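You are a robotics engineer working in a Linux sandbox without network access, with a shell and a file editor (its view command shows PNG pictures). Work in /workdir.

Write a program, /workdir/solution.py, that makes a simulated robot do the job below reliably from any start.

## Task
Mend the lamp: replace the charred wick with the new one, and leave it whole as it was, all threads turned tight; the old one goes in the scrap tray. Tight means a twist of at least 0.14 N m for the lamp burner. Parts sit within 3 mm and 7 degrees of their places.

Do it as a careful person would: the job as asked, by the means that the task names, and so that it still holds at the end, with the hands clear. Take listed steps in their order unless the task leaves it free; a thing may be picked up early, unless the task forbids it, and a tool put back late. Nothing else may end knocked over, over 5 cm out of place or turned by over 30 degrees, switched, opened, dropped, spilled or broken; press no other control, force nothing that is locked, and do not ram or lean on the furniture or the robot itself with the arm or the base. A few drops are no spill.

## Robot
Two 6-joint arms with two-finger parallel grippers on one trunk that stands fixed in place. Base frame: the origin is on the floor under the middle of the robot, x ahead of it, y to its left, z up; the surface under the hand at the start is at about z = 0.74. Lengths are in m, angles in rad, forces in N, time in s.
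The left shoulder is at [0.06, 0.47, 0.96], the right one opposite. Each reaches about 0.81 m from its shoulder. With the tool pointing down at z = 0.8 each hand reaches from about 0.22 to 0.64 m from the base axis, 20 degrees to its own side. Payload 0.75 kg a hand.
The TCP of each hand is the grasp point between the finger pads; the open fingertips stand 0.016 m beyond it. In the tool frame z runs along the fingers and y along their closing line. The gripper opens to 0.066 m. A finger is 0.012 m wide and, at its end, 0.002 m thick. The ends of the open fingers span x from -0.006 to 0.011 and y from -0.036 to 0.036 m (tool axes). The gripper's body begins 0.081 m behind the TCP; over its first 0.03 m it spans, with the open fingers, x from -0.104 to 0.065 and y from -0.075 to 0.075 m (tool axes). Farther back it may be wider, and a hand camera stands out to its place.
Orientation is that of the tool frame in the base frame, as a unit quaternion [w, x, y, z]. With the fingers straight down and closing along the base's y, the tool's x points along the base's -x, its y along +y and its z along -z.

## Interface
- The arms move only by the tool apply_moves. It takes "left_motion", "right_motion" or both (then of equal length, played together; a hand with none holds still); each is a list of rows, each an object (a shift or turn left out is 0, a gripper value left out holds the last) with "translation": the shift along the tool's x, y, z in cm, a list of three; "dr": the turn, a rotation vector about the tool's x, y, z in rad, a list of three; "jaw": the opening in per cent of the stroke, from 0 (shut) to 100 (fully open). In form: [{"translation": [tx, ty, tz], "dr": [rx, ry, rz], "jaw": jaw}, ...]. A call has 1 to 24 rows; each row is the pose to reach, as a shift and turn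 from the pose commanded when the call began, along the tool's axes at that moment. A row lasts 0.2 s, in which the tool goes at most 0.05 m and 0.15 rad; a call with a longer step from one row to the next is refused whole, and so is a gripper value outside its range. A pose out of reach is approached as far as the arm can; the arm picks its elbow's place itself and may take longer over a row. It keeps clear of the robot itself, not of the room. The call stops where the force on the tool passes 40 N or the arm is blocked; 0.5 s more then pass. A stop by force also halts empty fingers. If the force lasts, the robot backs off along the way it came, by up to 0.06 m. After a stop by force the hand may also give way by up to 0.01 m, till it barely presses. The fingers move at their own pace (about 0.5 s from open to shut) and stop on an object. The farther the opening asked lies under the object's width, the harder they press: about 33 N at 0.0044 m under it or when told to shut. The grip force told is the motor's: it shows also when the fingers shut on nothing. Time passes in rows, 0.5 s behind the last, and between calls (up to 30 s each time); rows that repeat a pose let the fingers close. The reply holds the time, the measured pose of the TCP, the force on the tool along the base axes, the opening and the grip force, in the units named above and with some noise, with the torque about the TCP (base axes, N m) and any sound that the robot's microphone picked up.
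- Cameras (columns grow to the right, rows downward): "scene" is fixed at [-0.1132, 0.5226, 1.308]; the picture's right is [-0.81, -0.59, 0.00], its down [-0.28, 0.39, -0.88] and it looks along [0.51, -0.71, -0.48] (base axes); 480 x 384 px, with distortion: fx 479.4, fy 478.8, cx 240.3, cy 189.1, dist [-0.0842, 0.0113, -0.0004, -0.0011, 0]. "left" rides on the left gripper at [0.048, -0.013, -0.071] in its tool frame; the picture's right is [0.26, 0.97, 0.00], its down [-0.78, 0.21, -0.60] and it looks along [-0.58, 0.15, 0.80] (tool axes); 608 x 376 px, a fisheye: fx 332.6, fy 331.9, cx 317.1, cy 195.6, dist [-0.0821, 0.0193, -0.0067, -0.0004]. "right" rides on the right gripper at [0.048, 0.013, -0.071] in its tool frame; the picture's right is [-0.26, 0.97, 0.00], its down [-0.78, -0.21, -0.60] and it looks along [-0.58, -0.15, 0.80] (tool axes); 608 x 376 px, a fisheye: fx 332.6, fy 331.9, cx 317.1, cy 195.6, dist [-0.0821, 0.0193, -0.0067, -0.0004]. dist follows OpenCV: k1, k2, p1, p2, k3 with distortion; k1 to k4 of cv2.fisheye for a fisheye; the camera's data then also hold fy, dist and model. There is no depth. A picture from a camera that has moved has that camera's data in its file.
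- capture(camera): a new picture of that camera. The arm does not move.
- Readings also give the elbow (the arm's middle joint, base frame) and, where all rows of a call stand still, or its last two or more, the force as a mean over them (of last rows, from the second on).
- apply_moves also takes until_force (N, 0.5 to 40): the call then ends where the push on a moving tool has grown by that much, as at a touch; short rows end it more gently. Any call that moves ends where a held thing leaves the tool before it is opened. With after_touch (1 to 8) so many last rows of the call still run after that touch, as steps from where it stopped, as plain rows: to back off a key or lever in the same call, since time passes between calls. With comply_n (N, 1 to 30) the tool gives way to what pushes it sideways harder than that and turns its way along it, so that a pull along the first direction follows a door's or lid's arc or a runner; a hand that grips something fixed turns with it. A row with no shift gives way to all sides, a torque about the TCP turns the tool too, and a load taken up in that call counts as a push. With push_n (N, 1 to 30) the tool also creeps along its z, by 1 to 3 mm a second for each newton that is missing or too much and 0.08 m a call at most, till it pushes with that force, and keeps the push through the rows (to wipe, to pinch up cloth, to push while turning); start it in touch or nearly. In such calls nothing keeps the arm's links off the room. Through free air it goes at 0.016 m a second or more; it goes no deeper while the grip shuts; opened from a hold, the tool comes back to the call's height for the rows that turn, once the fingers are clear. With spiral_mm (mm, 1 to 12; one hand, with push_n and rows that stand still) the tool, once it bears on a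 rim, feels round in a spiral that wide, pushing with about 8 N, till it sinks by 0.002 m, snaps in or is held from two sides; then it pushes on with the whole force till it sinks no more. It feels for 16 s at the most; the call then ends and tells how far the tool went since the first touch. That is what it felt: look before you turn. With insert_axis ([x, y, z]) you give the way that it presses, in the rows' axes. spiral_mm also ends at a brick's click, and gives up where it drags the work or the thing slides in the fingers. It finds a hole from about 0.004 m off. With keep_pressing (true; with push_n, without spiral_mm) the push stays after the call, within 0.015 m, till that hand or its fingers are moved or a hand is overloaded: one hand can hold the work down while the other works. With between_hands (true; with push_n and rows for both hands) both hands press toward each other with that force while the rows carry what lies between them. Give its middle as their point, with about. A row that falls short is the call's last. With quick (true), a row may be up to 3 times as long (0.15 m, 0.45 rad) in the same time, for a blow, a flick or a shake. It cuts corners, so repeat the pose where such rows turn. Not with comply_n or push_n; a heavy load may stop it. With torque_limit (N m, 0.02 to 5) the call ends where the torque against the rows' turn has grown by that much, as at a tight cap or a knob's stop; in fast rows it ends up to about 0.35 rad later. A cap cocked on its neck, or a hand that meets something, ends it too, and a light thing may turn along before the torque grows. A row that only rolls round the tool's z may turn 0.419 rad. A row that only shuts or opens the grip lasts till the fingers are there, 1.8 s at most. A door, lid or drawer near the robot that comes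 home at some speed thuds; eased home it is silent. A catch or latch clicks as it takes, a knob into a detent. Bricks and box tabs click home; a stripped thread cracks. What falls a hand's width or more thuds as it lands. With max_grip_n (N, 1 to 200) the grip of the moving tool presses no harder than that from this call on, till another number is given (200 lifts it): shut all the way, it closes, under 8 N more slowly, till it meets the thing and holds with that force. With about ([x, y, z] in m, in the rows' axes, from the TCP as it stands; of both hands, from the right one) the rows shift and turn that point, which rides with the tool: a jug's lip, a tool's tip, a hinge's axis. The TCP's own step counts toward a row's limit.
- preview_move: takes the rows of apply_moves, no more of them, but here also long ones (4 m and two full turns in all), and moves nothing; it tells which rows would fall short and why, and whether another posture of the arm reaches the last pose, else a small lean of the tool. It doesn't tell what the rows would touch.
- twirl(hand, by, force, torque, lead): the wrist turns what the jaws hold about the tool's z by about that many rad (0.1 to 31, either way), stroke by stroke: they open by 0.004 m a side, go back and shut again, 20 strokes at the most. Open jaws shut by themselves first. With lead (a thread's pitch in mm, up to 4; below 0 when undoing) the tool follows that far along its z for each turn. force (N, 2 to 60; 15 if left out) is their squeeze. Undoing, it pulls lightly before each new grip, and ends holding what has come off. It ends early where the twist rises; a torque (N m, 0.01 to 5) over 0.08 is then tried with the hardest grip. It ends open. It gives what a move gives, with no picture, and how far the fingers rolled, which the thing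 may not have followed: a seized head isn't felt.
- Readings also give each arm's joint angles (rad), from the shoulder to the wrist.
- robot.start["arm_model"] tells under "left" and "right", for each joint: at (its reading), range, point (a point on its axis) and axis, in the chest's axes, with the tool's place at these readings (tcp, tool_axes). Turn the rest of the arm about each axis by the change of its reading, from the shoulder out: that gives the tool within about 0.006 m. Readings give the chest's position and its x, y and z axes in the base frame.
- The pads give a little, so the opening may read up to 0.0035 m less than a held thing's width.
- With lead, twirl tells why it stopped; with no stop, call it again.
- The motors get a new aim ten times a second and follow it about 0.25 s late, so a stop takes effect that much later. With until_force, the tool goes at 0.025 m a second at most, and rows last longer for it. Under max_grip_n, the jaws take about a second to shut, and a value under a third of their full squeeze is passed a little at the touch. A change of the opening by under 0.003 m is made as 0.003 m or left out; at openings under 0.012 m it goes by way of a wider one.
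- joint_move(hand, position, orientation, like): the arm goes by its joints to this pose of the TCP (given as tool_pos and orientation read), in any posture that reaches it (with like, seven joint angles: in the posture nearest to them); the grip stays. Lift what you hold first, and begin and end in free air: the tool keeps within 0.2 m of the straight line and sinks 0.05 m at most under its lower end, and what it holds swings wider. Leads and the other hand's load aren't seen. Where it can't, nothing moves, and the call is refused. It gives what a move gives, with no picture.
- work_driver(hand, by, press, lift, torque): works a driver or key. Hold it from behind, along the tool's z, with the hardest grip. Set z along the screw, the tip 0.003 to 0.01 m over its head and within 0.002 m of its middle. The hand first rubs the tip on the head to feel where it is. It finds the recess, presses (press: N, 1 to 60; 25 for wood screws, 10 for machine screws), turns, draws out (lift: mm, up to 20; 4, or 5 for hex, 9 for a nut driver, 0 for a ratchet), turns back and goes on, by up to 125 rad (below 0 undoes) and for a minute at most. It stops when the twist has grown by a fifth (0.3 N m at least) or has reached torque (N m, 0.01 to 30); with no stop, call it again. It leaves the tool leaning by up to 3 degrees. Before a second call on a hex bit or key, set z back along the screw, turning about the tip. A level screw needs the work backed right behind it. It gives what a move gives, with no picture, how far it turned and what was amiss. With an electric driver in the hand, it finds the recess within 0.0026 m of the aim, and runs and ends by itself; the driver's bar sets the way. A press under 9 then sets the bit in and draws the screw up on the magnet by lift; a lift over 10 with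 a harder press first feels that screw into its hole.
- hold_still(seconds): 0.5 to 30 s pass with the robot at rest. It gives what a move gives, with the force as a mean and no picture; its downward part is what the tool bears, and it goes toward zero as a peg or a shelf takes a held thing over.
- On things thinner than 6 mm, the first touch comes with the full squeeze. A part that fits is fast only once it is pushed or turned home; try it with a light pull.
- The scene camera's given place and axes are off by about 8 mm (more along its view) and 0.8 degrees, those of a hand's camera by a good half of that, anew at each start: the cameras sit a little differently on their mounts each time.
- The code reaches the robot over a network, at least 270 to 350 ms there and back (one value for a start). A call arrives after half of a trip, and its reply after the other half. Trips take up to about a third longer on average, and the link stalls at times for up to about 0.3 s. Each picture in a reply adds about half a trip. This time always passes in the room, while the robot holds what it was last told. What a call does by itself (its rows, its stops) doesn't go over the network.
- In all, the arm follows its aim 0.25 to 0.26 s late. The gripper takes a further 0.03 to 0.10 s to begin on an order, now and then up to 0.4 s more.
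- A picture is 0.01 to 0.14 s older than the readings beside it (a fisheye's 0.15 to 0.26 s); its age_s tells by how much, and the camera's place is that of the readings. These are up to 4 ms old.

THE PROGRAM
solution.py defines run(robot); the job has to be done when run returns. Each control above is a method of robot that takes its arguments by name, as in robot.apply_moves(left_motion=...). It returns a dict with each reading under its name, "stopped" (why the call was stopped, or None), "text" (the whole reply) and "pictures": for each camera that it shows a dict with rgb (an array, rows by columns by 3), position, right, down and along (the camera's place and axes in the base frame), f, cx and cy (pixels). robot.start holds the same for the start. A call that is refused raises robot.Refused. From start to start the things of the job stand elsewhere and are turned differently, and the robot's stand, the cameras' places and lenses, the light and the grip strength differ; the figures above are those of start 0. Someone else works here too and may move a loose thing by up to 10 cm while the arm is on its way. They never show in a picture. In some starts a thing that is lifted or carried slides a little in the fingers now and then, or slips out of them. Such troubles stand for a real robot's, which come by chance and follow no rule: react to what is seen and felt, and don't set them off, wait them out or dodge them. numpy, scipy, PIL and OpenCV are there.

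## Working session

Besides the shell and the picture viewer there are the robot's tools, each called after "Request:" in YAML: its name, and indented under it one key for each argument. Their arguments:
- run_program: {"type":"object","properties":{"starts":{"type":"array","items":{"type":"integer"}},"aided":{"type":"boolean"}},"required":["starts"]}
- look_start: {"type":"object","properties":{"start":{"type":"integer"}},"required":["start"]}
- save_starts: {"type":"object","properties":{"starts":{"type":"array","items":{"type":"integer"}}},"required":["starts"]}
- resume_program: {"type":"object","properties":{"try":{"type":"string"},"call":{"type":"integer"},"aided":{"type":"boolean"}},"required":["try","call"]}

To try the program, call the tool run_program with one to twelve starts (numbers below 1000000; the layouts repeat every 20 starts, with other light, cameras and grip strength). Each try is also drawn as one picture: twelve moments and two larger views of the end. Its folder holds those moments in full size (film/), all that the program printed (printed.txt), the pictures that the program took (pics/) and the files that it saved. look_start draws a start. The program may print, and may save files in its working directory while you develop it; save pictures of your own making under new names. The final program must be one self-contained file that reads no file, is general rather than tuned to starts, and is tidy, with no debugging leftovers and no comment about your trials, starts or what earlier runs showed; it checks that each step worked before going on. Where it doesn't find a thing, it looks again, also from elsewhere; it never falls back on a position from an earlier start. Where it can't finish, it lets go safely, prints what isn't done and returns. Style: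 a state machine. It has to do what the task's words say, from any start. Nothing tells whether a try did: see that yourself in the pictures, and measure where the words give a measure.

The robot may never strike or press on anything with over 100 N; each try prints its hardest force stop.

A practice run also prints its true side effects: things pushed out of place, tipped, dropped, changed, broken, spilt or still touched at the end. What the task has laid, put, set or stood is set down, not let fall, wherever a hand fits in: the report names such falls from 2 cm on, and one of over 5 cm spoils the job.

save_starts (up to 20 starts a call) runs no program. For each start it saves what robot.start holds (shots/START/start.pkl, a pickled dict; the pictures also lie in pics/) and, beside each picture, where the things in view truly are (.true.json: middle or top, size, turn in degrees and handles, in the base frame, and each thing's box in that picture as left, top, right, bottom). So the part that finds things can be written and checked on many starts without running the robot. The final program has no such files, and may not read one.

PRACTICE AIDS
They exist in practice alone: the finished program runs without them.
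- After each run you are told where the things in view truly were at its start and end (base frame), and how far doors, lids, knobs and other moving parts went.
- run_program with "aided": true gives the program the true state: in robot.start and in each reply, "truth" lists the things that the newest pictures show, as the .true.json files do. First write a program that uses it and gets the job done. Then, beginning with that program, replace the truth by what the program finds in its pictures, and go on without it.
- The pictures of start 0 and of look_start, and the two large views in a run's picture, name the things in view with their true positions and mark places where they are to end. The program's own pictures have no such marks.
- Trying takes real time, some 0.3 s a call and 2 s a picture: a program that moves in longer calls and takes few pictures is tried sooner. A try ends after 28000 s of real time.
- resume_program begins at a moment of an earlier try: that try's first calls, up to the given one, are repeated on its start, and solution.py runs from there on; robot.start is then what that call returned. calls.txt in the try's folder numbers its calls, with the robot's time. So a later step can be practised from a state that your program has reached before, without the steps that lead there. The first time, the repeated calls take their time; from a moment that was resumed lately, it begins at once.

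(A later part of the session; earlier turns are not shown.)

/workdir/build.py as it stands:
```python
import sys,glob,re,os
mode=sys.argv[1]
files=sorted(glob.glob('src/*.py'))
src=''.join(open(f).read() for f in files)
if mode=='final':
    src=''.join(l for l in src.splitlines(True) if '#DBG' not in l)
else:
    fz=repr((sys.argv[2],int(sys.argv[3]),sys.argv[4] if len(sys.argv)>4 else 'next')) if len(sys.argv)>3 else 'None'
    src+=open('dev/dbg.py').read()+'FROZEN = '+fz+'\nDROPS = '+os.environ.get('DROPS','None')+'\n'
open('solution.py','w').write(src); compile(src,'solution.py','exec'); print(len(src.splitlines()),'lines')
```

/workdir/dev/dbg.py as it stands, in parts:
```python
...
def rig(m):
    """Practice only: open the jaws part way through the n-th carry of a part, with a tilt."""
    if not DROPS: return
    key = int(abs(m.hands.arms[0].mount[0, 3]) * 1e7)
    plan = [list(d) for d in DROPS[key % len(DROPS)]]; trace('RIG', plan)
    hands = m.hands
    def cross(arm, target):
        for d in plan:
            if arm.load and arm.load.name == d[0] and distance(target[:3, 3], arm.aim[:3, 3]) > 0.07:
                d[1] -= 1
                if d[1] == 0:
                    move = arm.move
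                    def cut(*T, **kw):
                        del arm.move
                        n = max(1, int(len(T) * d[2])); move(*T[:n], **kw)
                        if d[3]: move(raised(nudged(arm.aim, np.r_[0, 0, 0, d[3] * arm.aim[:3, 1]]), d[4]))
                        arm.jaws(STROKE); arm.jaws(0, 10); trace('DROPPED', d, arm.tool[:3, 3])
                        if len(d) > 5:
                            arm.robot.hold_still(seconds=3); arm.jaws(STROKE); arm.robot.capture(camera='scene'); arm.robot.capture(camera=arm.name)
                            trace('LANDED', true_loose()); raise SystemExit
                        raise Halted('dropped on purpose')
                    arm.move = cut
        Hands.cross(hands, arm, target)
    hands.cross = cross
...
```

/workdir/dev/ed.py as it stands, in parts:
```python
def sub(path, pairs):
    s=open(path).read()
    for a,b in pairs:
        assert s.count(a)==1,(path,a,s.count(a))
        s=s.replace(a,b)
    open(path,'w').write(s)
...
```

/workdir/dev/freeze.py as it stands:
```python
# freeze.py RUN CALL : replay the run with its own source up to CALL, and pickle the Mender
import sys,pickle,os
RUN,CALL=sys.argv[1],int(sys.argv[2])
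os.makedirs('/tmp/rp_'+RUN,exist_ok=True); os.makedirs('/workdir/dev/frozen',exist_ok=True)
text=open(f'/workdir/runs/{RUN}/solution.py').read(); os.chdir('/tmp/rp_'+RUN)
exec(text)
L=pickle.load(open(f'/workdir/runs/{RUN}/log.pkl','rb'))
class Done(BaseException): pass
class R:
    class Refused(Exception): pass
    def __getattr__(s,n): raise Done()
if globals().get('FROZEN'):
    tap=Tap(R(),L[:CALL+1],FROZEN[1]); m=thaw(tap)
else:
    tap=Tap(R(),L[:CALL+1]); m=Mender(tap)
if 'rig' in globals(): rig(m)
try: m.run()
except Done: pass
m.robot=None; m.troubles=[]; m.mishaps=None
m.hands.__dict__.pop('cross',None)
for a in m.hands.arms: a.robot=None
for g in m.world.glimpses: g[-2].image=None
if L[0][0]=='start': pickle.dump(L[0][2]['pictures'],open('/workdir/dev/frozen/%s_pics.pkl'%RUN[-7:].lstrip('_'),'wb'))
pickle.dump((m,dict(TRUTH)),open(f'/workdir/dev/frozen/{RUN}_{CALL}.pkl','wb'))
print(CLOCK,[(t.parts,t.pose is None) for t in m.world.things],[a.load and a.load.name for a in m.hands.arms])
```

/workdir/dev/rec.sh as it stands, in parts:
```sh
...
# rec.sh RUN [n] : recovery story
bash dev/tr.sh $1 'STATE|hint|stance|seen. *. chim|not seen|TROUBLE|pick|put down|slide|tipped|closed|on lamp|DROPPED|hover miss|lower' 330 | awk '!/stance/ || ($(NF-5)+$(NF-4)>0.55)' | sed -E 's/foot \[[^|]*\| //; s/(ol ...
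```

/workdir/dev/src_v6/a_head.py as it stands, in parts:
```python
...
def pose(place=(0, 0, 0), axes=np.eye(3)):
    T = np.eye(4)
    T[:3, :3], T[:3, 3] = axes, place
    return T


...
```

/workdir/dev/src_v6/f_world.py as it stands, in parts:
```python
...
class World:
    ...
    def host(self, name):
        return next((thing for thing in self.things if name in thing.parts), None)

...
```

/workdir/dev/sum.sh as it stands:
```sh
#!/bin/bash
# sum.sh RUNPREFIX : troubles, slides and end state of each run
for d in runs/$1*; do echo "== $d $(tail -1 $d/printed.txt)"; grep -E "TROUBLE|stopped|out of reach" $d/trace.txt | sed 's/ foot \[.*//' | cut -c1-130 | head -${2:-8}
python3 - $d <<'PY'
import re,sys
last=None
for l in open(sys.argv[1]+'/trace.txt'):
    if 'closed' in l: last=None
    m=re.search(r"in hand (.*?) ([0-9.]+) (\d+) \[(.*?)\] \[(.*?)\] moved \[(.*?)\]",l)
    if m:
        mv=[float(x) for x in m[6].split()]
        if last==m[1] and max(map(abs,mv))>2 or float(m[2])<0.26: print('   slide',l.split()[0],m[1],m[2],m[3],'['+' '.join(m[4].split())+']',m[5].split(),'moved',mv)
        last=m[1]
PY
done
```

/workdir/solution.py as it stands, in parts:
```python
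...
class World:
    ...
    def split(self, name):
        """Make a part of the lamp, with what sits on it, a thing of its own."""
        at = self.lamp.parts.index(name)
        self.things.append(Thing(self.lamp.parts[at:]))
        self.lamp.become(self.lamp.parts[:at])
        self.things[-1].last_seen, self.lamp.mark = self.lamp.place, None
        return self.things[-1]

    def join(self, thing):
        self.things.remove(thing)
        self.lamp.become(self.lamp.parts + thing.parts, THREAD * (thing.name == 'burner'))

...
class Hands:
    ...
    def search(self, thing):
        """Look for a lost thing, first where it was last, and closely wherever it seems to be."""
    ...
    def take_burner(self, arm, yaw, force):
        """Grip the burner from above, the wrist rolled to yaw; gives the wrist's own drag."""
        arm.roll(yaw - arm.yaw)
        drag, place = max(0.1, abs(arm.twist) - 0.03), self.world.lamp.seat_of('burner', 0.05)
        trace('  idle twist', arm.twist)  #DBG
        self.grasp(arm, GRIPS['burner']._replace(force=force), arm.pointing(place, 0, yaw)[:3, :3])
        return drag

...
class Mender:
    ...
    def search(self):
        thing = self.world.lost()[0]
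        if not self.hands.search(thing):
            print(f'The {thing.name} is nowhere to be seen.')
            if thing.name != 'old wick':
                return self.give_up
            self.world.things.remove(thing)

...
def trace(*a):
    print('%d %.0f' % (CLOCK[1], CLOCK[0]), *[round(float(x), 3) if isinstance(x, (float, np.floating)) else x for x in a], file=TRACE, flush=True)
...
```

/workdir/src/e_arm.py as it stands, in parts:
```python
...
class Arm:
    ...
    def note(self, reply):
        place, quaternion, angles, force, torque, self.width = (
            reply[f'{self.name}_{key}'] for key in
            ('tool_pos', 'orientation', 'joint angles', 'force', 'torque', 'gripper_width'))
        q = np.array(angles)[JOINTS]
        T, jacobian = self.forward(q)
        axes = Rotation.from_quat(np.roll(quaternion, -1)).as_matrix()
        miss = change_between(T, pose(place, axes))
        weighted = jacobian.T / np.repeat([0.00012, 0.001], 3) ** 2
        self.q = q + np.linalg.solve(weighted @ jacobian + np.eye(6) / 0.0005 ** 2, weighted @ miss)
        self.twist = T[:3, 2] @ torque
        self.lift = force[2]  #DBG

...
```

Request:
run_program:
  starts: [72,73,74,75,76,77,78,79,80,81]
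  aided: true

```text
start 72: the program ran to its end; ended at 736 s after 452 calls; force stops 0; side effects: none; picture: runs/029_start72/film.png
truly, at the start (base frame, m): new wick middle [0.302, -0.077, 0.756], turned 27.0 degrees; lamp chimney middle [0.41, 0.12, 0.872], turned -90.0 degrees; lamp shade middle [0.41, 0.12, 0.88], turned -90.0 degrees; lamp burner middle [0.41, 0.12, 0.81], turned -90.0 degrees; lamp scrap top [0.472, -0.077, 0.744], turned -58.0 degrees; paraffin lamp foot middle [0.41, 0.12, 0.786], turned -90.0 degrees; scrap tray middle [0.472, -0.077, 0.751], turned -58.0 degrees; leaflet middle [0.664, -0.111, 0.873], turned -93.0 degrees
truly, at the end (base frame, m): new wick middle [0.41, 0.121, 0.818], turned 50.0 degrees; lamp chimney middle [0.41, 0.121, 0.872], turned -89.0 degrees; lamp shade middle [0.41, 0.121, 0.88], turned -89.0 degrees; lamp burner middle [0.41, 0.12, 0.81], turned 169.0 degrees; charred wick middle [0.471, -0.077, 0.76], turned -123.0 degrees; lamp scrap top [0.472, -0.077, 0.744], turned -58.0 degrees; mould side middle [0.44, -0.413, 0.773], turned 180.0 degrees; mould side middle [0.44, -0.369, 0.773], turned 180.0 degrees; long divider middle [0.44, -0.459, 0.77], turned 0.0 degrees; clamping frame middle [0.352, -0.63, 0.757], turned -90.0 degrees; paraffin lamp foot middle [0.41, 0.12, 0.786], turned -90.0 degrees; mould base middle [0.52, -0.63, 0.748], turned -90.0 degrees
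fit_new_wick: dropped on purpose
The lamp is mended.

start 73: the program ran to its end; ended at 769 s after 455 calls; force stops 0; side effects: none; picture: runs/029_start73/film.png
truly, at the start (base frame, m): new wick middle [0.42, -0.095, 0.756], turned 151.0 degrees; lamp chimney middle [0.46, 0.07, 0.872], turned -90.0 degrees; lamp shade middle [0.46, 0.07, 0.88], turned -90.0 degrees; lamp burner middle [0.46, 0.07, 0.81], turned -90.0 degrees; lamp scrap top [0.34, -0.274, 0.744], turned 91.0 degrees; scrap tray middle [0.34, -0.274, 0.751], turned 91.0 degrees; paraffin lamp foot middle [0.46, 0.07, 0.786], turned -90.0 degrees; mould side middle [0.49, -0.418, 0.773], turned 180.0 degrees; mould side middle [0.49, -0.462, 0.773], turned 180.0 degrees; leaflet middle [0.73, -0.173, 0.873], turned -99.0 degrees
truly, at the end (base frame, m): lamp chimney middle [0.461, 0.073, 0.872], turned -82.0 degrees; lamp shade middle [0.461, 0.073, 0.88], turned -87.0 degrees; lamp burner middle [0.461, 0.073, 0.81], turned -160.0 degrees; charred wick middle [0.338, -0.274, 0.76], turned -121.0 degrees; lamp scrap top [0.34, -0.274, 0.744], turned 91.0 degrees; mould side middle [0.49, -0.418, 0.773], turned 180.0 degrees; mould side middle [0.49, -0.462, 0.773], turned 180.0 degrees; scrap tray middle [0.34, -0.274, 0.751], turned 91.0 degrees; long divider middle [0.49, -0.509, 0.77], turned 0.0 degrees; clamping frame middle [0.402, -0.68, 0.757], turned -90.0 degrees; paraffin lamp foot middle [0.461, 0.073, 0.786], turned -87.0 degrees
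fit_new_wick: the new wick is not where it was
fit_new_wick: dropped on purpose
The lamp is mended.

start 74: the program ran to its end; ended at 915 s after 488 calls; force stops 0; side effects: none; picture: runs/029_start74/film.png
truly, at the start (base frame, m): new wick middle [0.47, 0.028, 0.756], turned 115.0 degrees; lamp chimney middle [0.36, 0.17, 0.872], turned -90.0 degrees; lamp shade middle [0.36, 0.17, 0.88], turned -90.0 degrees; lamp burner middle [0.36, 0.17, 0.81], turned -90.0 degrees; lamp scrap top [0.293, -0.009, 0.744], turned -57.0 degrees; scrap tray middle [0.293, -0.009, 0.751], turned -57.0 degrees; paraffin lamp foot middle [0.36, 0.17, 0.786], turned -90.0 degrees; mould side middle [0.39, -0.319, 0.773], turned 180.0 degrees; mould side middle [0.39, -0.363, 0.773], turned 180.0 degrees
truly, at the end (base frame, m): new wick middle [0.361, 0.171, 0.818], turned 63.0 degrees; lamp chimney middle [0.361, 0.172, 0.872], turned -89.0 degrees; lamp shade middle [0.361, 0.171, 0.88], turned -89.0 degrees; lamp burner middle [0.361, 0.171, 0.81], turned -168.0 degrees; charred wick middle [0.283, -0.015, 0.76], turned -82.0 degrees; lamp scrap top [0.293, -0.009, 0.744], turned -57.0 degrees; mould side middle [0.39, -0.363, 0.773], turned 180.0 degrees; long divider middle [0.39, -0.409, 0.77], turned 0.0 degrees; mould side middle [0.39, -0.319, 0.773], turned 180.0 degrees; clamping frame middle [0.302, -0.58, 0.757], turned -90.0 degrees; mould base middle [0.47, -0.58, 0.748], turned -90.0 degrees; paraffin lamp foot middle [0.361, 0.171, 0.786], turned -92.0 degrees; mould end middle [0.329, -0.757, 0.769], turned -90.0 degrees
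scrap_old_wick: dropped on purpose
fit_new_wick: dropped on purpose
The lamp is mended.

start 75: the program ran to its end; ended at 1113 s after 655 calls; force stops 0; side effects: none; picture: runs/029_start75/film.png
truly, at the start (base frame, m): new wick middle [0.563, -0.164, 0.756], turned -4.0 degrees; lamp chimney middle [0.51, 0.12, 0.872], turned -90.0 degrees; lamp shade middle [0.51, 0.12, 0.88], turned -90.0 degrees; lamp burner middle [0.51, 0.12, 0.81], turned -90.0 degrees; charred wick middle [0.51, 0.12, 0.818], turned -90.0 degrees; lamp scrap top [0.432, -0.111, 0.744], turned 171.0 degrees; paraffin lamp foot middle [0.51, 0.12, 0.786], turned -90.0 degrees; scrap tray middle [0.432, -0.111, 0.751], turned 171.0 degrees; mould side middle [0.54, -0.368, 0.773], turned 180.0 degrees; mould side middle [0.54, -0.412, 0.773], turned 180.0 degrees
truly, at the end (base frame, m): new wick middle [0.511, 0.12, 0.818], turned 30.0 degrees; lamp chimney middle [0.511, 0.12, 0.872], turned -89.0 degrees; lamp shade middle [0.511, 0.12, 0.88], turned -90.0 degrees; lamp burner middle [0.511, 0.12, 0.81], turned -19.0 degrees; charred wick middle [0.432, -0.111, 0.76], turned -107.0 degrees; lamp scrap top [0.433, -0.11, 0.744], turned 171.0 degrees; mould side middle [0.54, -0.412, 0.773], turned 180.0 degrees; mould side middle [0.54, -0.368, 0.773], turned 180.0 degrees; long divider middle [0.54, -0.459, 0.77], turned 0.0 degrees; clamping frame middle [0.452, -0.63, 0.757], turned -90.0 degrees; scrap tray middle [0.433, -0.11, 0.751], turned 171.0 degrees; paraffin lamp foot middle [0.511, 0.12, 0.786], turned -80.0 degrees
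fit_burner: dropped on purpose
The lamp is mended.

start 76: the program ran to its end; ended at 658 s after 307 calls; force stops 0; side effects: none; picture: runs/029_start76/film.png
truly, at the start (base frame, m): new wick middle [0.369, -0.185, 0.756], turned -35.0 degrees; lamp chimney middle [0.36, 0.07, 0.872], turned -90.0 degrees; lamp shade middle [0.36, 0.07, 0.88], turned -90.0 degrees; lamp burner middle [0.36, 0.07, 0.81], turned -90.0 degrees; lamp scrap top [0.331, -0.078, 0.744], turned 72.0 degrees; scrap tray middle [0.331, -0.078, 0.751], turned 72.0 degrees; paraffin lamp foot middle [0.36, 0.07, 0.786], turned -90.0 degrees; leaflet middle [0.623, 0.038, 0.873], turned -99.0 degrees; mould side middle [0.39, -0.418, 0.773], turned 180.0 degrees; mould side middle [0.39, -0.462, 0.773], turned 180.0 degrees
truly, at the end (base frame, m): new wick middle [0.337, -0.049, 0.769], turned -14.0 degrees; lamp chimney middle [0.452, 0.198, 0.803], turned -71.0 degrees; lamp shade middle [0.452, 0.198, 0.811], turned -71.0 degrees; lamp burner middle [0.283, 0.185, 0.756], turned -177.0 degrees; charred wick middle [0.332, -0.078, 0.76], turned -101.0 degrees; lamp scrap top [0.331, -0.079, 0.744], turned 72.0 degrees; mould side middle [0.39, -0.418, 0.773], turned 180.0 degrees; mould side middle [0.39, -0.462, 0.773], turned 180.0 degrees; long divider middle [0.39, -0.509, 0.77], turned 0.0 degrees; clamping frame middle [0.302, -0.68, 0.757], turned -90.0 degrees; mould base middle [0.47, -0.68, 0.748], turned -90.0 degrees; paraffin lamp foot middle [0.36, 0.07, 0.786], turned -90.0 degrees; scrap tray middle [0.331, -0.079, 0.751], turned 72.0 degrees
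fit_new_wick: dropped on purpose
The new wick is nowhere to be seen.
Not done: the new wick is not in; the burner is not screwed on tight; chimney and shade are not on.

start 77: the program ran to its end; ended at 617 s after 372 calls; force stops 0; side effects: none; picture: runs/029_start77/film.png
truly, at the start (base frame, m): new wick middle [0.239, 0.038, 0.756], turned 151.0 degrees; lamp chimney middle [0.36, 0.07, 0.872], turned -90.0 degrees; lamp shade middle [0.36, 0.07, 0.88], turned -90.0 degrees; lamp scrap top [0.386, -0.121, 0.744], turned -48.0 degrees; scrap tray middle [0.386, -0.121, 0.751], turned -48.0 degrees; paraffin lamp foot middle [0.36, 0.07, 0.786], turned -90.0 degrees; leaflet middle [0.619, -0.185, 0.873], turned -87.0 degrees; mould side middle [0.39, -0.419, 0.773], turned 180.0 degrees; mould side middle [0.39, -0.463, 0.773], turned 180.0 degrees
truly, at the end (base frame, m): lamp chimney middle [0.361, 0.072, 0.872], turned -89.0 degrees; lamp shade middle [0.361, 0.072, 0.88], turned -89.0 degrees; lamp burner middle [0.361, 0.072, 0.81], turned -174.0 degrees; charred wick middle [0.386, -0.121, 0.76], turned -101.0 degrees; lamp scrap top [0.386, -0.121, 0.744], turned -48.0 degrees; mould side middle [0.39, -0.419, 0.773], turned 180.0 degrees; mould side middle [0.39, -0.463, 0.773], turned 180.0 degrees; long divider middle [0.39, -0.509, 0.77], turned 0.0 degrees; leaflet middle [0.619, -0.185, 0.873], turned -87.0 degrees; scrap tray middle [0.386, -0.121, 0.751], turned -48.0 degrees; clamping frame middle [0.302, -0.68, 0.757], turned -90.0 degrees; mould base middle [0.47, -0.68, 0.748], turned -90.0 degrees; paraffin lamp foot middle [0.361, 0.072, 0.786], turned -88.0 degrees
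The lamp is mended.

start 78: the program ran to its end; ended at 649 s after 381 calls; force stops 0; side effects: none; picture: runs/029_start78/film.png
truly, at the start (base frame, m): new wick middle [0.401, 0.084, 0.756], turned -92.0 degrees; lamp chimney middle [0.36, 0.22, 0.872], turned -90.0 degrees; lamp shade middle [0.36, 0.22, 0.88], turned -90.0 degrees; lamp burner middle [0.36, 0.22, 0.81], turned -90.0 degrees; lamp scrap top [0.271, 0.024, 0.744], turned 38.0 degrees; long divider middle [0.39, -0.359, 0.77], turned 0.0 degrees; mould base middle [0.47, -0.53, 0.748], turned -90.0 degrees; mould side middle [0.39, -0.312, 0.773], turned 180.0 degrees; clamping frame middle [0.302, -0.53, 0.757], turned -90.0 degrees; mould side middle [0.39, -0.268, 0.773], turned 180.0 degrees; paraffin lamp foot middle [0.36, 0.22, 0.786], turned -90.0 degrees; mould end middle [0.451, -0.707, 0.769], turned -90.0 degrees; mould end middle [0.329, -0.707, 0.769], turned -90.0 degrees; short divider middle [0.451, -0.753, 0.769], turned -90.0 degrees; short divider middle [0.329, -0.753, 0.769], turned -90.0 degrees; leaflet middle [0.729, -0.53, 0.873], turned -90.0 degrees
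truly, at the end (base frame, m): new wick middle [0.36, 0.22, 0.818], turned -36.0 degrees; lamp chimney middle [0.36, 0.221, 0.872], turned -89.0 degrees; lamp shade middle [0.36, 0.221, 0.88], turned -89.0 degrees; lamp burner middle [0.36, 0.22, 0.81], turned -163.0 degrees; charred wick middle [0.273, 0.025, 0.76], turned -124.0 degrees; lamp scrap top [0.271, 0.024, 0.744], turned 38.0 degrees; long divider middle [0.39, -0.359, 0.77], turned 0.0 degrees; mould side middle [0.39, -0.312, 0.773], turned 180.0 degrees; mould side middle [0.39, -0.268, 0.773], turned 180.0 degrees; clamping frame middle [0.302, -0.53, 0.757], turned -90.0 degrees; paraffin lamp foot middle [0.36, 0.22, 0.786], turned -90.0 degrees; mould base middle [0.47, -0.53, 0.748], turned -90.0 degrees; leaflet middle [0.613, 0.212, 0.873], turned -86.0 degrees; mould end middle [0.329, -0.707, 0.769], turned -90.0 degrees; mould end middle [0.451, -0.707, 0.769], turned -90.0 degrees; short divider middle [0.329, -0.753, 0.769], turned -90.0 degrees
fit_new_wick: dropped on purpose
The lamp is mended.

start 79: the program ran to its end; ended at 719 s after 437 calls; force stops 0; side effects: none; picture: runs/029_start79/film.png
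truly, at the start (base frame, m): new wick middle [0.395, 0.015, 0.756], turned 139.0 degrees; lamp chimney middle [0.46, 0.22, 0.872], turned -90.0 degrees; lamp shade middle [0.46, 0.22, 0.88], turned -90.0 degrees; lamp burner middle [0.46, 0.22, 0.81], turned -90.0 degrees; lamp scrap top [0.424, -0.153, 0.744], turned -8.0 degrees; scrap tray middle [0.424, -0.153, 0.751], turned -8.0 degrees; paraffin lamp foot middle [0.46, 0.22, 0.786], turned -90.0 degrees; mould side middle [0.49, -0.269, 0.773], turned 180.0 degrees; mould side middle [0.49, -0.313, 0.773], turned 180.0 degrees
truly, at the end (base frame, m): lamp chimney middle [0.46, 0.221, 0.872], turned -90.0 degrees; lamp shade middle [0.46, 0.221, 0.88], turned -90.0 degrees; lamp burner middle [0.46, 0.22, 0.81], turned 159.0 degrees; charred wick middle [0.424, -0.153, 0.76], turned -139.0 degrees; lamp scrap top [0.424, -0.153, 0.744], turned -8.0 degrees; long divider middle [0.49, -0.359, 0.77], turned 0.0 degrees; mould side middle [0.49, -0.313, 0.773], turned 180.0 degrees; clamping frame middle [0.402, -0.53, 0.757], turned -90.0 degrees; mould side middle [0.49, -0.269, 0.773], turned 180.0 degrees; paraffin lamp foot middle [0.46, 0.22, 0.786], turned -90.0 degrees; mould base middle [0.57, -0.53, 0.748], turned -90.0 degrees; scrap tray middle [0.424, -0.153, 0.751], turned -8.0 degrees; mould end middle [0.429, -0.707, 0.769], turned -90.0 degrees
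fit_new_wick: dropped on purpose
The lamp is mended.

start 80: the program ran to its end; ended at 671 s after 413 calls; force stops 0; side effects: none; picture: runs/029_start80/film.png
truly, at the start (base frame, m): new wick middle [0.325, -0.193, 0.756], turned -69.0 degrees; lamp chimney middle [0.31, 0.12, 0.872], turned -90.0 degrees; lamp shade middle [0.31, 0.12, 0.88], turned -90.0 degrees; lamp burner middle [0.31, 0.12, 0.81], turned -90.0 degrees; charred wick middle [0.31, 0.12, 0.818], turned -90.0 degrees; lamp scrap top [0.306, -0.065, 0.744], turned 102.0 degrees; paraffin lamp foot middle [0.31, 0.12, 0.786], turned -90.0 degrees; scrap tray middle [0.306, -0.065, 0.751], turned 102.0 degrees; leaflet middle [0.565, 0.052, 0.873], turned -82.0 degrees; mould side middle [0.34, -0.368, 0.773], turned 180.0 degrees; mould side middle [0.34, -0.412, 0.773], turned 180.0 degrees; long divider middle [0.34, -0.459, 0.77], turned 0.0 degrees
truly, at the end (base frame, m): new wick middle [0.311, 0.121, 0.818], turned -48.0 degrees; lamp chimney middle [0.311, 0.121, 0.872], turned -89.0 degrees; lamp shade middle [0.31, 0.121, 0.88], turned -89.0 degrees; lamp burner middle [0.311, 0.121, 0.811], turned -173.0 degrees; charred wick middle [0.309, -0.064, 0.76], turned -134.0 degrees; lamp scrap top [0.306, -0.065, 0.744], turned 101.0 degrees; mould side middle [0.34, -0.412, 0.773], turned 180.0 degrees; mould side middle [0.34, -0.368, 0.773], turned 180.0 degrees; long divider middle [0.34, -0.459, 0.77], turned 0.0 degrees; mould base middle [0.42, -0.63, 0.748], turned -90.0 degrees; clamping frame middle [0.252, -0.63, 0.757], turned -90.0 degrees; paraffin lamp foot middle [0.311, 0.121, 0.786], turned -90.0 degrees; scrap tray middle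 [0.306, -0.065, 0.751], turned 101.0 degrees
scrap_old_wick: dropped on purpose
The lamp is mended.

start 81: the program ran to its end; ended at 2313 s after 981 calls; force stops 2, the hardest at 42 N; side effects: lamp shade is still touched; picture: runs/029_start81/film.png
truly, at the start (base frame, m): new wick middle [0.36, -0.101, 0.756], turned -155.0 degrees; lamp chimney middle [0.36, 0.07, 0.872], turned -90.0 degrees; lamp shade middle [0.36, 0.07, 0.88], turned -90.0 degrees; lamp burner middle [0.36, 0.07, 0.81], turned -90.0 degrees; charred wick middle [0.36, 0.07, 0.818], turned -90.0 degrees; lamp scrap top [0.46, -0.27, 0.744], turned -90.0 degrees; paraffin lamp foot middle [0.36, 0.07, 0.786], turned -90.0 degrees; scrap tray middle [0.46, -0.27, 0.751], turned -90.0 degrees; mould side middle [0.39, -0.418, 0.773], turned 180.0 degrees; leaflet middle [0.687, -0.076, 0.873], turned -91.0 degrees; mould side middle [0.39, -0.462, 0.773], turned 180.0 degrees
truly, at the end (base frame, m): new wick middle [0.363, 0.068, 0.818], turned -149.0 degrees; lamp chimney middle [0.269, 0.062, 0.789], turned -99.0 degrees; lamp shade middle [0.203, 0.053, 0.769], turned -87.0 degrees; lamp burner middle [0.364, 0.068, 0.81], turned -178.0 degrees; charred wick middle [0.461, -0.27, 0.76], turned -123.0 degrees; lamp scrap top [0.461, -0.27, 0.744], turned -90.0 degrees; mould side middle [0.39, -0.418, 0.773], turned 180.0 degrees; mould side middle [0.39, -0.462, 0.773], turned 180.0 degrees; long divider middle [0.39, -0.509, 0.77], turned 0.0 degrees; scrap tray middle [0.461, -0.27, 0.751], turned -90.0 degrees; clamping frame middle [0.302, -0.68, 0.757], turned -90.0 degrees; mould base middle [0.47, -0.68, 0.748], turned -90.0 degrees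; paraffin lamp foot middle [0.364, 0.068, 0.786], turned -90.0 degrees
fit_chimney: dropped on purpose
fit_chimney: stopped in row 7 (left hand): the held thing left the tool; the commanded pose is now the measured one
stand_up: stopped in row 3 (left hand): the force on the tool passed its limit at 40 N (the readings are from after the stop); the commanded pose is now the measured one
stand_up: the chimney is not where it was
stand_up: the chimney is not where it was
stand_up: the chimney is not where it was
stand_up: the chimney is not where it was
stand_up: stopped in row 21 (left hand): the force on the tool passed its limit at 42 N (the readings are from after the stop); the commanded pose is now the measured one
The chimney is nowhere to be seen.
Not done: chimney and shade are not on.
```

```bash
cd /workdir && bash dev/sum.sh 029 10; grep -h RIG runs/029_*/trace.txt
```

```text
== runs/029_start72 The lamp is mended.
218 364 TROUBLE dropped on purpose
== runs/029_start73 The lamp is mended.
200 334 TROUBLE the new wick is not where it was
248 425 TROUBLE dropped on purpose
== runs/029_start74 The lamp is mended.
135 232 TROUBLE dropped on purpose
238 483 TROUBLE dropped on purpose
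== runs/029_start75 The lamp is mended.
388 626 TROUBLE dropped on purpose
594 1006   stopped: stopped in row 5 (left hand): the torque grew by the amount asked; the commanded pose is now the measured one
594 1006   turn -1.492 stopped in row 5 (left hand): the torque grew by the amount asked; the commanded pose is now the measured o
== runs/029_start76 Not done: the new wick is not in; the burner is not screwed on tight; chimney and shade are not on.
171 295 TROUBLE dropped on purpose
== runs/029_start77 The lamp is mended.
   slide 348 chimney 0.311 1 [0.29 -0.33 122.04] ['-0.65', '0.08'] moved [1.6, 0.35, 6.11]
== runs/029_start78 The lamp is mended.
157 276 TROUBLE dropped on purpose
   slide 241 burner 0.363 1 [-0.03 0.2 29.89] ['-3.55', '-0.44'] moved [1.03, -0.08, 2.96]
== runs/029_start79 The lamp is mended.
200 338 TROUBLE dropped on purpose
386 635   stopped: stopped in row 5 (left hand): the torque grew by the amount asked; the commanded pose is now the measured one
386 635   turn -0.377 stopped in row 5 (left hand): the torque grew by the amount asked; the commanded pose is now the measured on
== runs/029_start80 The lamp is mended.
140 228 TROUBLE dropped on purpose
== runs/029_start81 Not done: chimney and shade are not on.
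343 562 TROUBLE dropped on purpose
344 564   stopped: stopped in row 7 (left hand): the held thing left the tool; the commanded pose is now the measured one
344 564 TROUBLE stopped in row 7 (left hand): the held thing left the tool; the commanded pose is now the measured one
436 805   stopped: stopped in row 3 (left hand): the force on the tool passed its limit at 40 N (the readings are from after the s
436 805 TROUBLE stopped in row 3 (left hand): the force on the tool passed its limit at 40 N (the readings are from after the stop
521 1038 TROUBLE the chimney is not where it was
602 1257 TROUBLE the chimney is not where it was
682 1476 TROUBLE the chimney is not where it was
763 1695 TROUBLE the chimney is not where it was
847 1922   stopped: stopped in row 21 (left hand): the force on the tool passed its limit at 42 N (the readings are from after the
   slide 102 burner 0.243 10 [-1.08 0.15 28.04] ['0.84', '-0.03'] moved [-1.01, 0.55, -0.0]
   slide 231 burner 0.255 10 [1.19 0.17 27.87] ['-2.14', '0.03'] moved [0.2, -0.01, -0.14]
0 0 RIG [['new wick', 1, 0.5, 0, 0]]
0 0 RIG [['new wick', 1, 0.8, 0, 0]]
0 0 RIG [['old wick', 1, 0.75, 0, 0], ['new wick', 1, 0.65, 0, 0]]
0 0 RIG [['burner', 2, 0.8, 0, 0]]
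0 0 RIG [['new wick', 1, 0.5, 0, 0]]
0 0 RIG [['new wick', 1, 0.5, 0, 0]]
0 0 RIG [['new wick', 1, 0.5, 0, 0]]
0 0 RIG [['new wick', 1, 0.8, 0, 0]]
0 0 RIG [['old wick', 1, 0.5, 0, 0]]
0 0 RIG [['chimney', 2, 0.5, 0, 0]]
```

View /workdir/runs/029_start81/film.png

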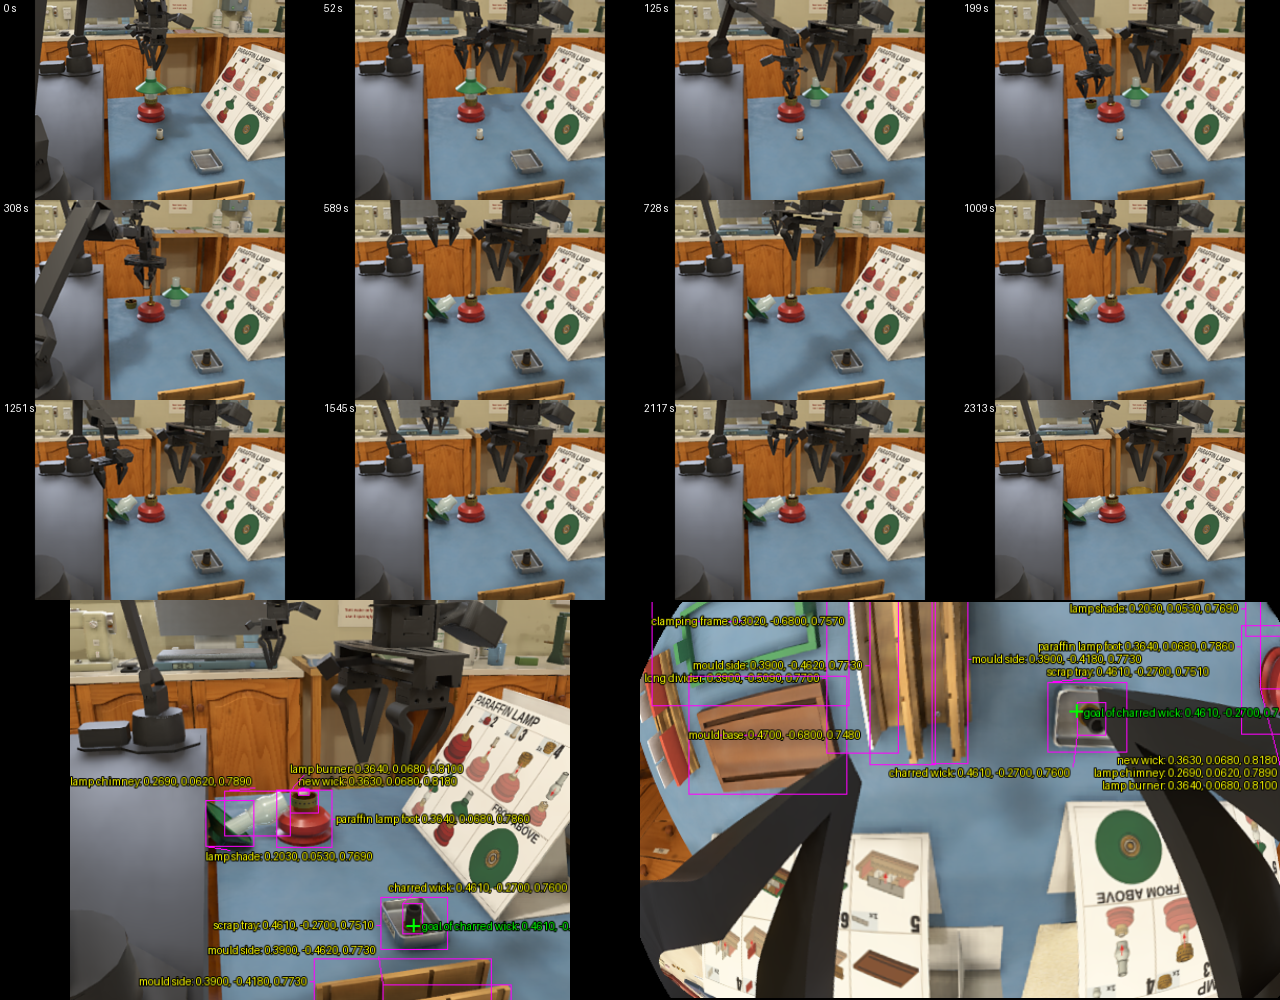

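```bash
cd /workdir && awk '$1>=336 && $1<=525' runs/029_start81/trace.txt | grep -v settle | sed -E 's/foot \[[^|]*\| //g; s/(old|new) wick \[[^|]*\|//g; s/new \[[^|]*\|//; s/bur \[.*y[-0-9.]+//; s/burner \[[^|]*\|//; s/\| tray.*//; s/ +/ /g' | cut -c1-210 | awk '!/hint/ || $5>0.6' | head -80
```

```text
338 551 closed chimney 0.032 [ 0.71 -0.03 0.69] [ 0.56 -0.01 0.69] lift 0.2 
339 553 lifted chimney 
340 553 in hand chimney 0.393 1 [ 0.89 -0.35 116.69] [0.21 0.12] moved [ 0.98 -0.04 -0. ] w 0.032
343 562 DROPPED ['chimney', 0, 0.5, 0, 0] [0.36 0.08 0.96]
343 562 TROUBLE dropped on purpose | chi [ 0. 10. 13.] t4 | sha [ 1. 10. 11.] t4 chimney [360. 80. 822.] t4 | shade [361. 80. 870.] t4 
343 562 STATE recover
343 562 STATE fit_chimney
344 564 stopped: stopped in row 7 (left hand): the held thing left the tool; the commanded pose is now the measured one
344 564 TROUBLE stopped in row 7 (left hand): the held thing left the tool; the commanded pose is now the measured one chimney [239. 73. 722.] t121 | shade [217. 70. 711.] t128 
344 564 STATE recover
347 568 STATE search
351 573 on lamp chimney 0.034 [ 0.38 2.54 -1.58] 2.982 
357 584 hint chimney 0.607 [232.14 75. ] [239. 75.]
366 609 hint chimney 0.61 [232.14 82.14] [239. 75.]
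370 622 hint chimney 0.65 [239.29 75. ] [239. 75.]
370 622 hint chimney 0.617 [246.43 53.57] [239. 75.]
422 768 stance chimney 62 0.649 0.102 0.235 [232.14 75. ] [239. 75.]
422 768 stance chimney 128 0.649 0.315 0.227 [232.14 75. ] [239. 75.]
422 768 stance chimney 128 0.649 0.276 0.195 [232.14 75. ] [239. 75.]
422 768 stance chimney 128 0.587 0.338 0.258 [246.43 89.29] [239. 75.]
422 768 seen l chimney 0.258 moved [-9.73 -1.39] res [0. 0. 0.] [-45.61 -9.5 ] err [-2.91 2.45] mark None
422 768 slide [[36.19 38.18 38.37 37.5 19.62 30.02 38.87 42.08]
422 768 STATE stand_up
426 783 seen l chimney 0.296 moved [-1.67 -2.89] res [0. 0. 0.] [-46.42 -9.11] err [-5.47 -0.01] mark None
427 785 pick chimney left pitch, yaw [0.45 1.26] of [-0.75 -1.89]
431 792 seen l chimney 0.287 moved [ 0.61 -2.32] res [0. 0. 0.] [-46.9 -6.59] err [-5.38 0.44] mark None
431 792 hover miss [-1.76 0.56 0.6 ] [-0.09 0.27 0.23]
434 797 closed chimney 0.044 [-2.53 1.09 2.29] [-2.04 1.76 2.48] lift -0.3 
436 805 stopped: stopped in row 3 (left hand): the force on the tool passed its limit at 40 N (the readings are from after the stop); the commanded pose is now the measured one
436 805 TROUBLE stopped in row 3 (left hand): the force on the tool passed its limit at 40 N (the readings are from after the stop); the commanded pose is now the measured one chimney [260. 60. 736.] t108 | sha
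436 805 STATE recover
439 809 STATE search
443 817 on lamp chimney 0.026 [ 0.67 2.39 -2.39] 4.301 
446 822 hint chimney 0.601 [239.29 67.86] [244. 64.]
452 838 hint chimney 0.612 [239.29 67.86] [244. 64.]
459 858 hint chimney 0.65 [239.29 60.71] [244. 64.]
459 858 hint chimney 0.613 [246.43 39.29] [244. 64.]
510 1010 stance chimney 128 0.662 0.286 0.299 [232.14 67.86] [244. 64.]
510 1010 stance chimney 128 0.662 0.297 0.307 [232.14 67.86] [244. 64.]
510 1010 seen l chimney 0.307 moved [7.38 3.19] res [0. 0. 0.] [-46.42 -5.06] err [-5.97 1.48] mark None
510 1010 slide [[24.1 38.66 40.81 40.83 26.26 28.21 36.42 40.85]
510 1010 STATE stand_up
514 1027 seen l chimney 0.343 moved [ 0.09 -1.46] res [0. 0. 0.] [-46.89 -4.65] err [-6.4 0.48] mark None
515 1029 pick chimney left pitch, yaw [0.52 1.17] of [-0.75 -1.97]
521 1038 not seen chimney 0.128
521 1038 TROUBLE the chimney is not where it was chimney [244. 64. 720.] t125 | shade [217. 61. 707.] t131 
521 1038 STATE recover
524 1042 STATE search
```

```bash
cd /workdir && awk '$1>=165' runs/029_start76/trace.txt | grep -v settle | sed -E 's/foot \[[^|]*\| //g; s/ +/ /g' | cut -c1-230 | awk '!/hint/ || $6>0.55' | head -50
```

```text
166 284 closed new wick 0.019 [-0.55 -0.96 0.53] [-0.94 -1.41 0.25] lift 0.0 foot [360. 70. 740.] y-90.0 t0
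167 286 lifted new wick foot [360. 70. 740.] y-90.0 t0
168 286 in hand new wick 0.427 1 [ 3.36 0.07 26.18] [-15.74 -0.38] moved [-0.05 -0.46 0.18] w 0.019
171 295 DROPPED ['new wick', 0, 0.5, 0, 0] [ 0.33 -0.06 0.82]
171 295 TROUBLE dropped on purpose old wick [332. -78. 744.] t0 | new wick [337. -49. 749.] t73 | burner [283. 185. 740.] t0 | chimney [452. 198. 740.] t0 | shade [452. 198. 790.] t0 | tray [331. -79. 740.] t0
171 295 STATE recover
174 299 STATE search
179 308 hint new wick 0.595 [339.58 -22.92] [337. -49.]
179 308 hint new wick 0.582 [ 414.58 -327.08] [337. -49.]
179 308 hint new wick 0.565 [ 489.58 -343.75] [337. -49.]
182 314 hint new wick 0.628 [ 493.75 -347.92] [337. -49.]
182 314 hint new wick 0.608 [ 452.08 -352.08] [337. -49.]
182 314 hint new wick 0.603 [ 410.42 -339.58] [337. -49.]
185 322 hint new wick 0.554 [347.92 -22.92] [337. -49.]
191 338 hint new wick 0.614 [ 522.92 -427.08] [337. -49.]
191 338 hint new wick 0.609 [352.08 -14.58] [337. -49.]
191 338 hint new wick 0.557 [ 643.75 -172.92] [337. -49.]
207 387 hint new wick 0.587 [331.25 -22.92] [337. -49.]
207 387 hint new wick 0.575 [ 664.58 -164.58] [337. -49.]
254 518 stance new wick 97 0.557 0.252 0.082 [347.92 -31.25] [337. -49.]
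254 518 stance new wick 97 0.557 0.237 0.097 [347.92 -31.25] [337. -49.]
302 644 STATE give_up
307 657 END old wick [332. -78. 744.] t0 | new wick [337. -49. 749.] t73 | burner [283. 185. 740.] t0 | chimney [452. 198. 740.] t0 | shade [452. 198. 790.] t0 | tray [331. -79. 740.] t0
```

```bash
cd /workdir && cat > dev/tight.py <<'E'
# tight.py PREFIX : last twists of the tightening, and the burner's true height and turn
import sys,glob,re
for d in sorted(glob.glob('runs/'+sys.argv[1]+'*')):
    L=open(d+'/trace.txt').read().splitlines()
    idle=[l.split()[-1] for l in L if 'idle twist' in l]
    sn=[l for l in L if '  snug' in l]
    tw=[re.search(r'twist (\S+)',l)[1][:5] for l in sn]
    seat=[re.sub(r' foot.*','',l.split('seating')[1]) for l in L if 'seating burner' in l]
    print(d[5:],'idle',idle[-1:], 'snug',' '.join(tw[-10:]),'|',' '.join(seat[-1].split()) if seat else '')
E
python3 dev/tight.py 029; python3 build.py final; cat > dev/lint.py <<'E'
import ast,collections
src=open('solution.py').read(); t=ast.parse(src)
uses=collections.Counter()
for n in ast.walk(t):
    if isinstance(n,ast.Name) and isinstance(n.ctx,ast.Load): uses[n.id]+=1
    if isinstance(n,ast.Attribute) and isinstance(n.ctx,ast.Load): uses[n.attr]+=1
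for n in ast.walk(t):
    if isinstance(n,(ast.FunctionDef,ast.ClassDef)) and not uses[n.name] and not n.name.startswith('__'): print('unused def',n.name)
    if isinstance(n,ast.Attribute) and isinstance(n.ctx,ast.Store) and not uses[n.attr]: print('unused attr',n.attr)
    if isinstance(n,(ast.Import,ast.ImportFrom)):
        for a in n.names:
            if not uses[a.asname or a.name]: print('unused import',a.name)
    if isinstance(n,ast.FunctionDef):
        st={m.id for m in ast.walk(n) if isinstance(m,ast.Name) and isinstance(m.ctx,ast.Store)}|{a.arg for a in n.args.args}
        ld={m.id for m in ast.walk(n) if isinstance(m,ast.Name) and isinstance(m.ctx,ast.Load)}
        if st-ld-{'_','self'}: print('unused local',n.name,st-ld-{'_','self'})
for n in t.body:
    if isinstance(n,ast.Assign):
        for m in ast.walk(n):
            if isinstance(m,ast.Name) and isinstance(m.ctx,ast.Store) and not uses[m.id]: print('unused global',m.id)
import builtins
defined={m.id for m in ast.walk(t) if isinstance(m,ast.Name) and isinstance(m.ctx,ast.Store)}|{n.name for n in ast.walk(t) if isinstance(n,(ast.FunctionDef,ast.ClassDef))}|{a.arg for a in ast.walk(t) if isinstance(a,ast.arg)}|{(a.asname or a.name) for a in ast.walk(t) if isinstance(a,ast.alias)}|{h.name for h in ast.walk(t) if isinstance(h,ast.ExceptHandler)}|set(dir(builtins))
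print('undefined',{m.id for m in ast.walk(t) if isinstance(m,ast.Name)}-defined)
print('long',[i+1 for i,l in enumerate(src.splitlines()) if len(l)>100])
E
python3 dev/lint.py; grep -n -i -E "trace|truth|debug|open\(" solution.py | grep -v traces
```

```text
029_start72 idle ['0.111'] snug -0.44 -0.43 -0.46 | burner 0.367 0.443 [ 0.08 -0.4 -0.29] 0.298
029_start73 idle ['0.077'] snug -0.37 -0.46 | burner 0.287 0.413 [-0.21 -0.47 -0.24] 0.423
029_start74 idle ['0.117'] snug -0.33 -0.33 -0.35 -0.45 -0.78 | burner 0.319 0.428 [-0.29 -0.17 -0.28] 0.205
029_start75 idle ['0.102'] snug -0.39 -0.72 | burner 0.309 0.445 [-0.02 -0.5 -0.12] 0.631
029_start76 idle ['-0.122'] snug  | 
029_start77 idle ['0.063'] snug -0.52 | burner 0.349 0.41 [-0.18 -0.75 -0.29] 0.675
029_start78 idle ['0.126'] snug -0.28 -0.32 -0.31 -0.33 -0.58 | burner 0.325 0.421 [-0.13 -0.35 -0.47] 0.373
029_start79 idle ['0.095'] snug -0.54 | burner 0.343 0.435 [-0.05 -0.46 -0.24] 0.2
029_start80 idle ['0.113'] snug -0.43 -0.44 -0.46 | burner 0.355 0.438 [-0.22 -0.6 -0.31] 0.241
029_start81 idle ['0.067'] snug -0.35 -0.37 -0.39 -0.38 -0.51 | burner 0.314 0.412 [ 0.01 -0.47 -0.11] 0.421
1859 lines
unused local outline {'eye'}
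unused local note {'force'}
undefined set()
long []
```

```bash
cd /workdir && grep -H -E "not where it was|left the tool|not to be seen" runs/*/printed.txt | sed -E 's/; the commanded.*//; s/printed.txt//' | sort | uniq -c | cut -c1-150; ls runs | wc -l
```

```text
      1 runs/004_start7/:rel          t=298.7 l p=[0.4063 0.1236 0.8721] z=[-0.0186  0.0229 -0.9996] yaw=-45.3 F=[3.2, -3.5, 1.0] T=[0.05, 0.08, 0.04]
      1 runs/013_start14/:240 382   stopped: stopped in row 1 (left hand): the held thing left the tool
      1 runs/015_start16/:set_aside: stopped in row 7 (left hand): the held thing left the tool
      1 runs/016_start15/:scrap_old_wick: the old wick is not where it was
      1 runs/019_start25/:fit_burner: the burner is not where it was
      1 runs/019_start30/:set_aside: stopped in row 13 (left hand): the held thing left the tool
      1 runs/019_start32/:scrap_old_wick: the tray is not where it was
     12 runs/019_start33/:scrap_old_wick: the tray is not where it was
      8 runs/019_start38/:scrap_old_wick: the tray is not where it was
      1 runs/022_start44/:fit_burner: the burner is not where it was
      3 runs/022_start44/:scrap_old_wick: the tray is not where it was
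      1 runs/022_start53/:move_chimney: stopped in row 6 (left hand): the held thing left the tool
     13 runs/022_start53/:stand_up: the chimney is not where it was
      1 runs/025_start71/:move_chimney: stopped in row 4 (left hand): the held thing left the tool
      1 runs/029_start73/:fit_new_wick: the new wick is not where it was
      1 runs/029_start81/:fit_chimney: stopped in row 7 (left hand): the held thing left the tool
      4 runs/029_start81/:stand_up: the chimney is not where it was
71
```

```bash
cd /workdir && python3 - <<'E'
exec(open('dev/ed.py').read())
sub('src/e_arm.py',[("""        place, quaternion, angles, force, torque, self.width = (
            reply[f'{self.name}_{key}'] for key in
            ('tool_pos', 'orientation', 'joint angles', 'force', 'torque', 'gripper_width'))""",
"""        place, quaternion, angles, torque, self.width = (
            reply[f'{self.name}_{key}']
            for key in ('tool_pos', 'orientation', 'joint angles', 'torque', 'gripper_width'))"""),
("self.lift = force[2]  #DBG","self.lift = reply[self.name + '_force'][2]  #DBG")])
sub('dev/dbg.py',[("    hands = m.hands\n    def cross","""    hands = m.hands
    shifts = [d for d in plan if d[0] == 'shift']; next0 = m.next_state
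    def next_state():
        state = next0()
        for d in list(shifts):
            if state.__name__ == d[1]:
                shifts.remove(d); t = m.world.host(d[2]); t.pose = pose([d[3], d[4], 0]) @ t.pose; t.mark = None; trace('SHIFTED', d)
        return state
    if shifts: m.next_state = next_state
    def cross""")])
sub('dev/freeze.py',[("m.hands.__dict__.pop('cross',None)","m.hands.__dict__.pop('cross',None); m.__dict__.pop('next_state',None)")])
E
DROPS="[[('shift','scrap_old_wick','tray',0.05,-0.06),('shift','fit_chimney','chimney',-0.05,0.05),('shift','fit_new_wick','foot',0.04,0.07),('shift','check','tray',-0.03,0.07)],[('shift','move_chimney','foot',0.03,-0.08),('shift','scrap_old_wick','tray',-0.02,0.08),('shift','fit_burner','foot',-0.05,-0.05)],[('shift','take_off_burner','foot',0.02,0.03),('shift','scrap_old_wick','tray',0.03,0.02),('shift','fit_chimney','foot',0.0,-0.08)]]" python3 build.py dev
```

```text
1990 lines
```

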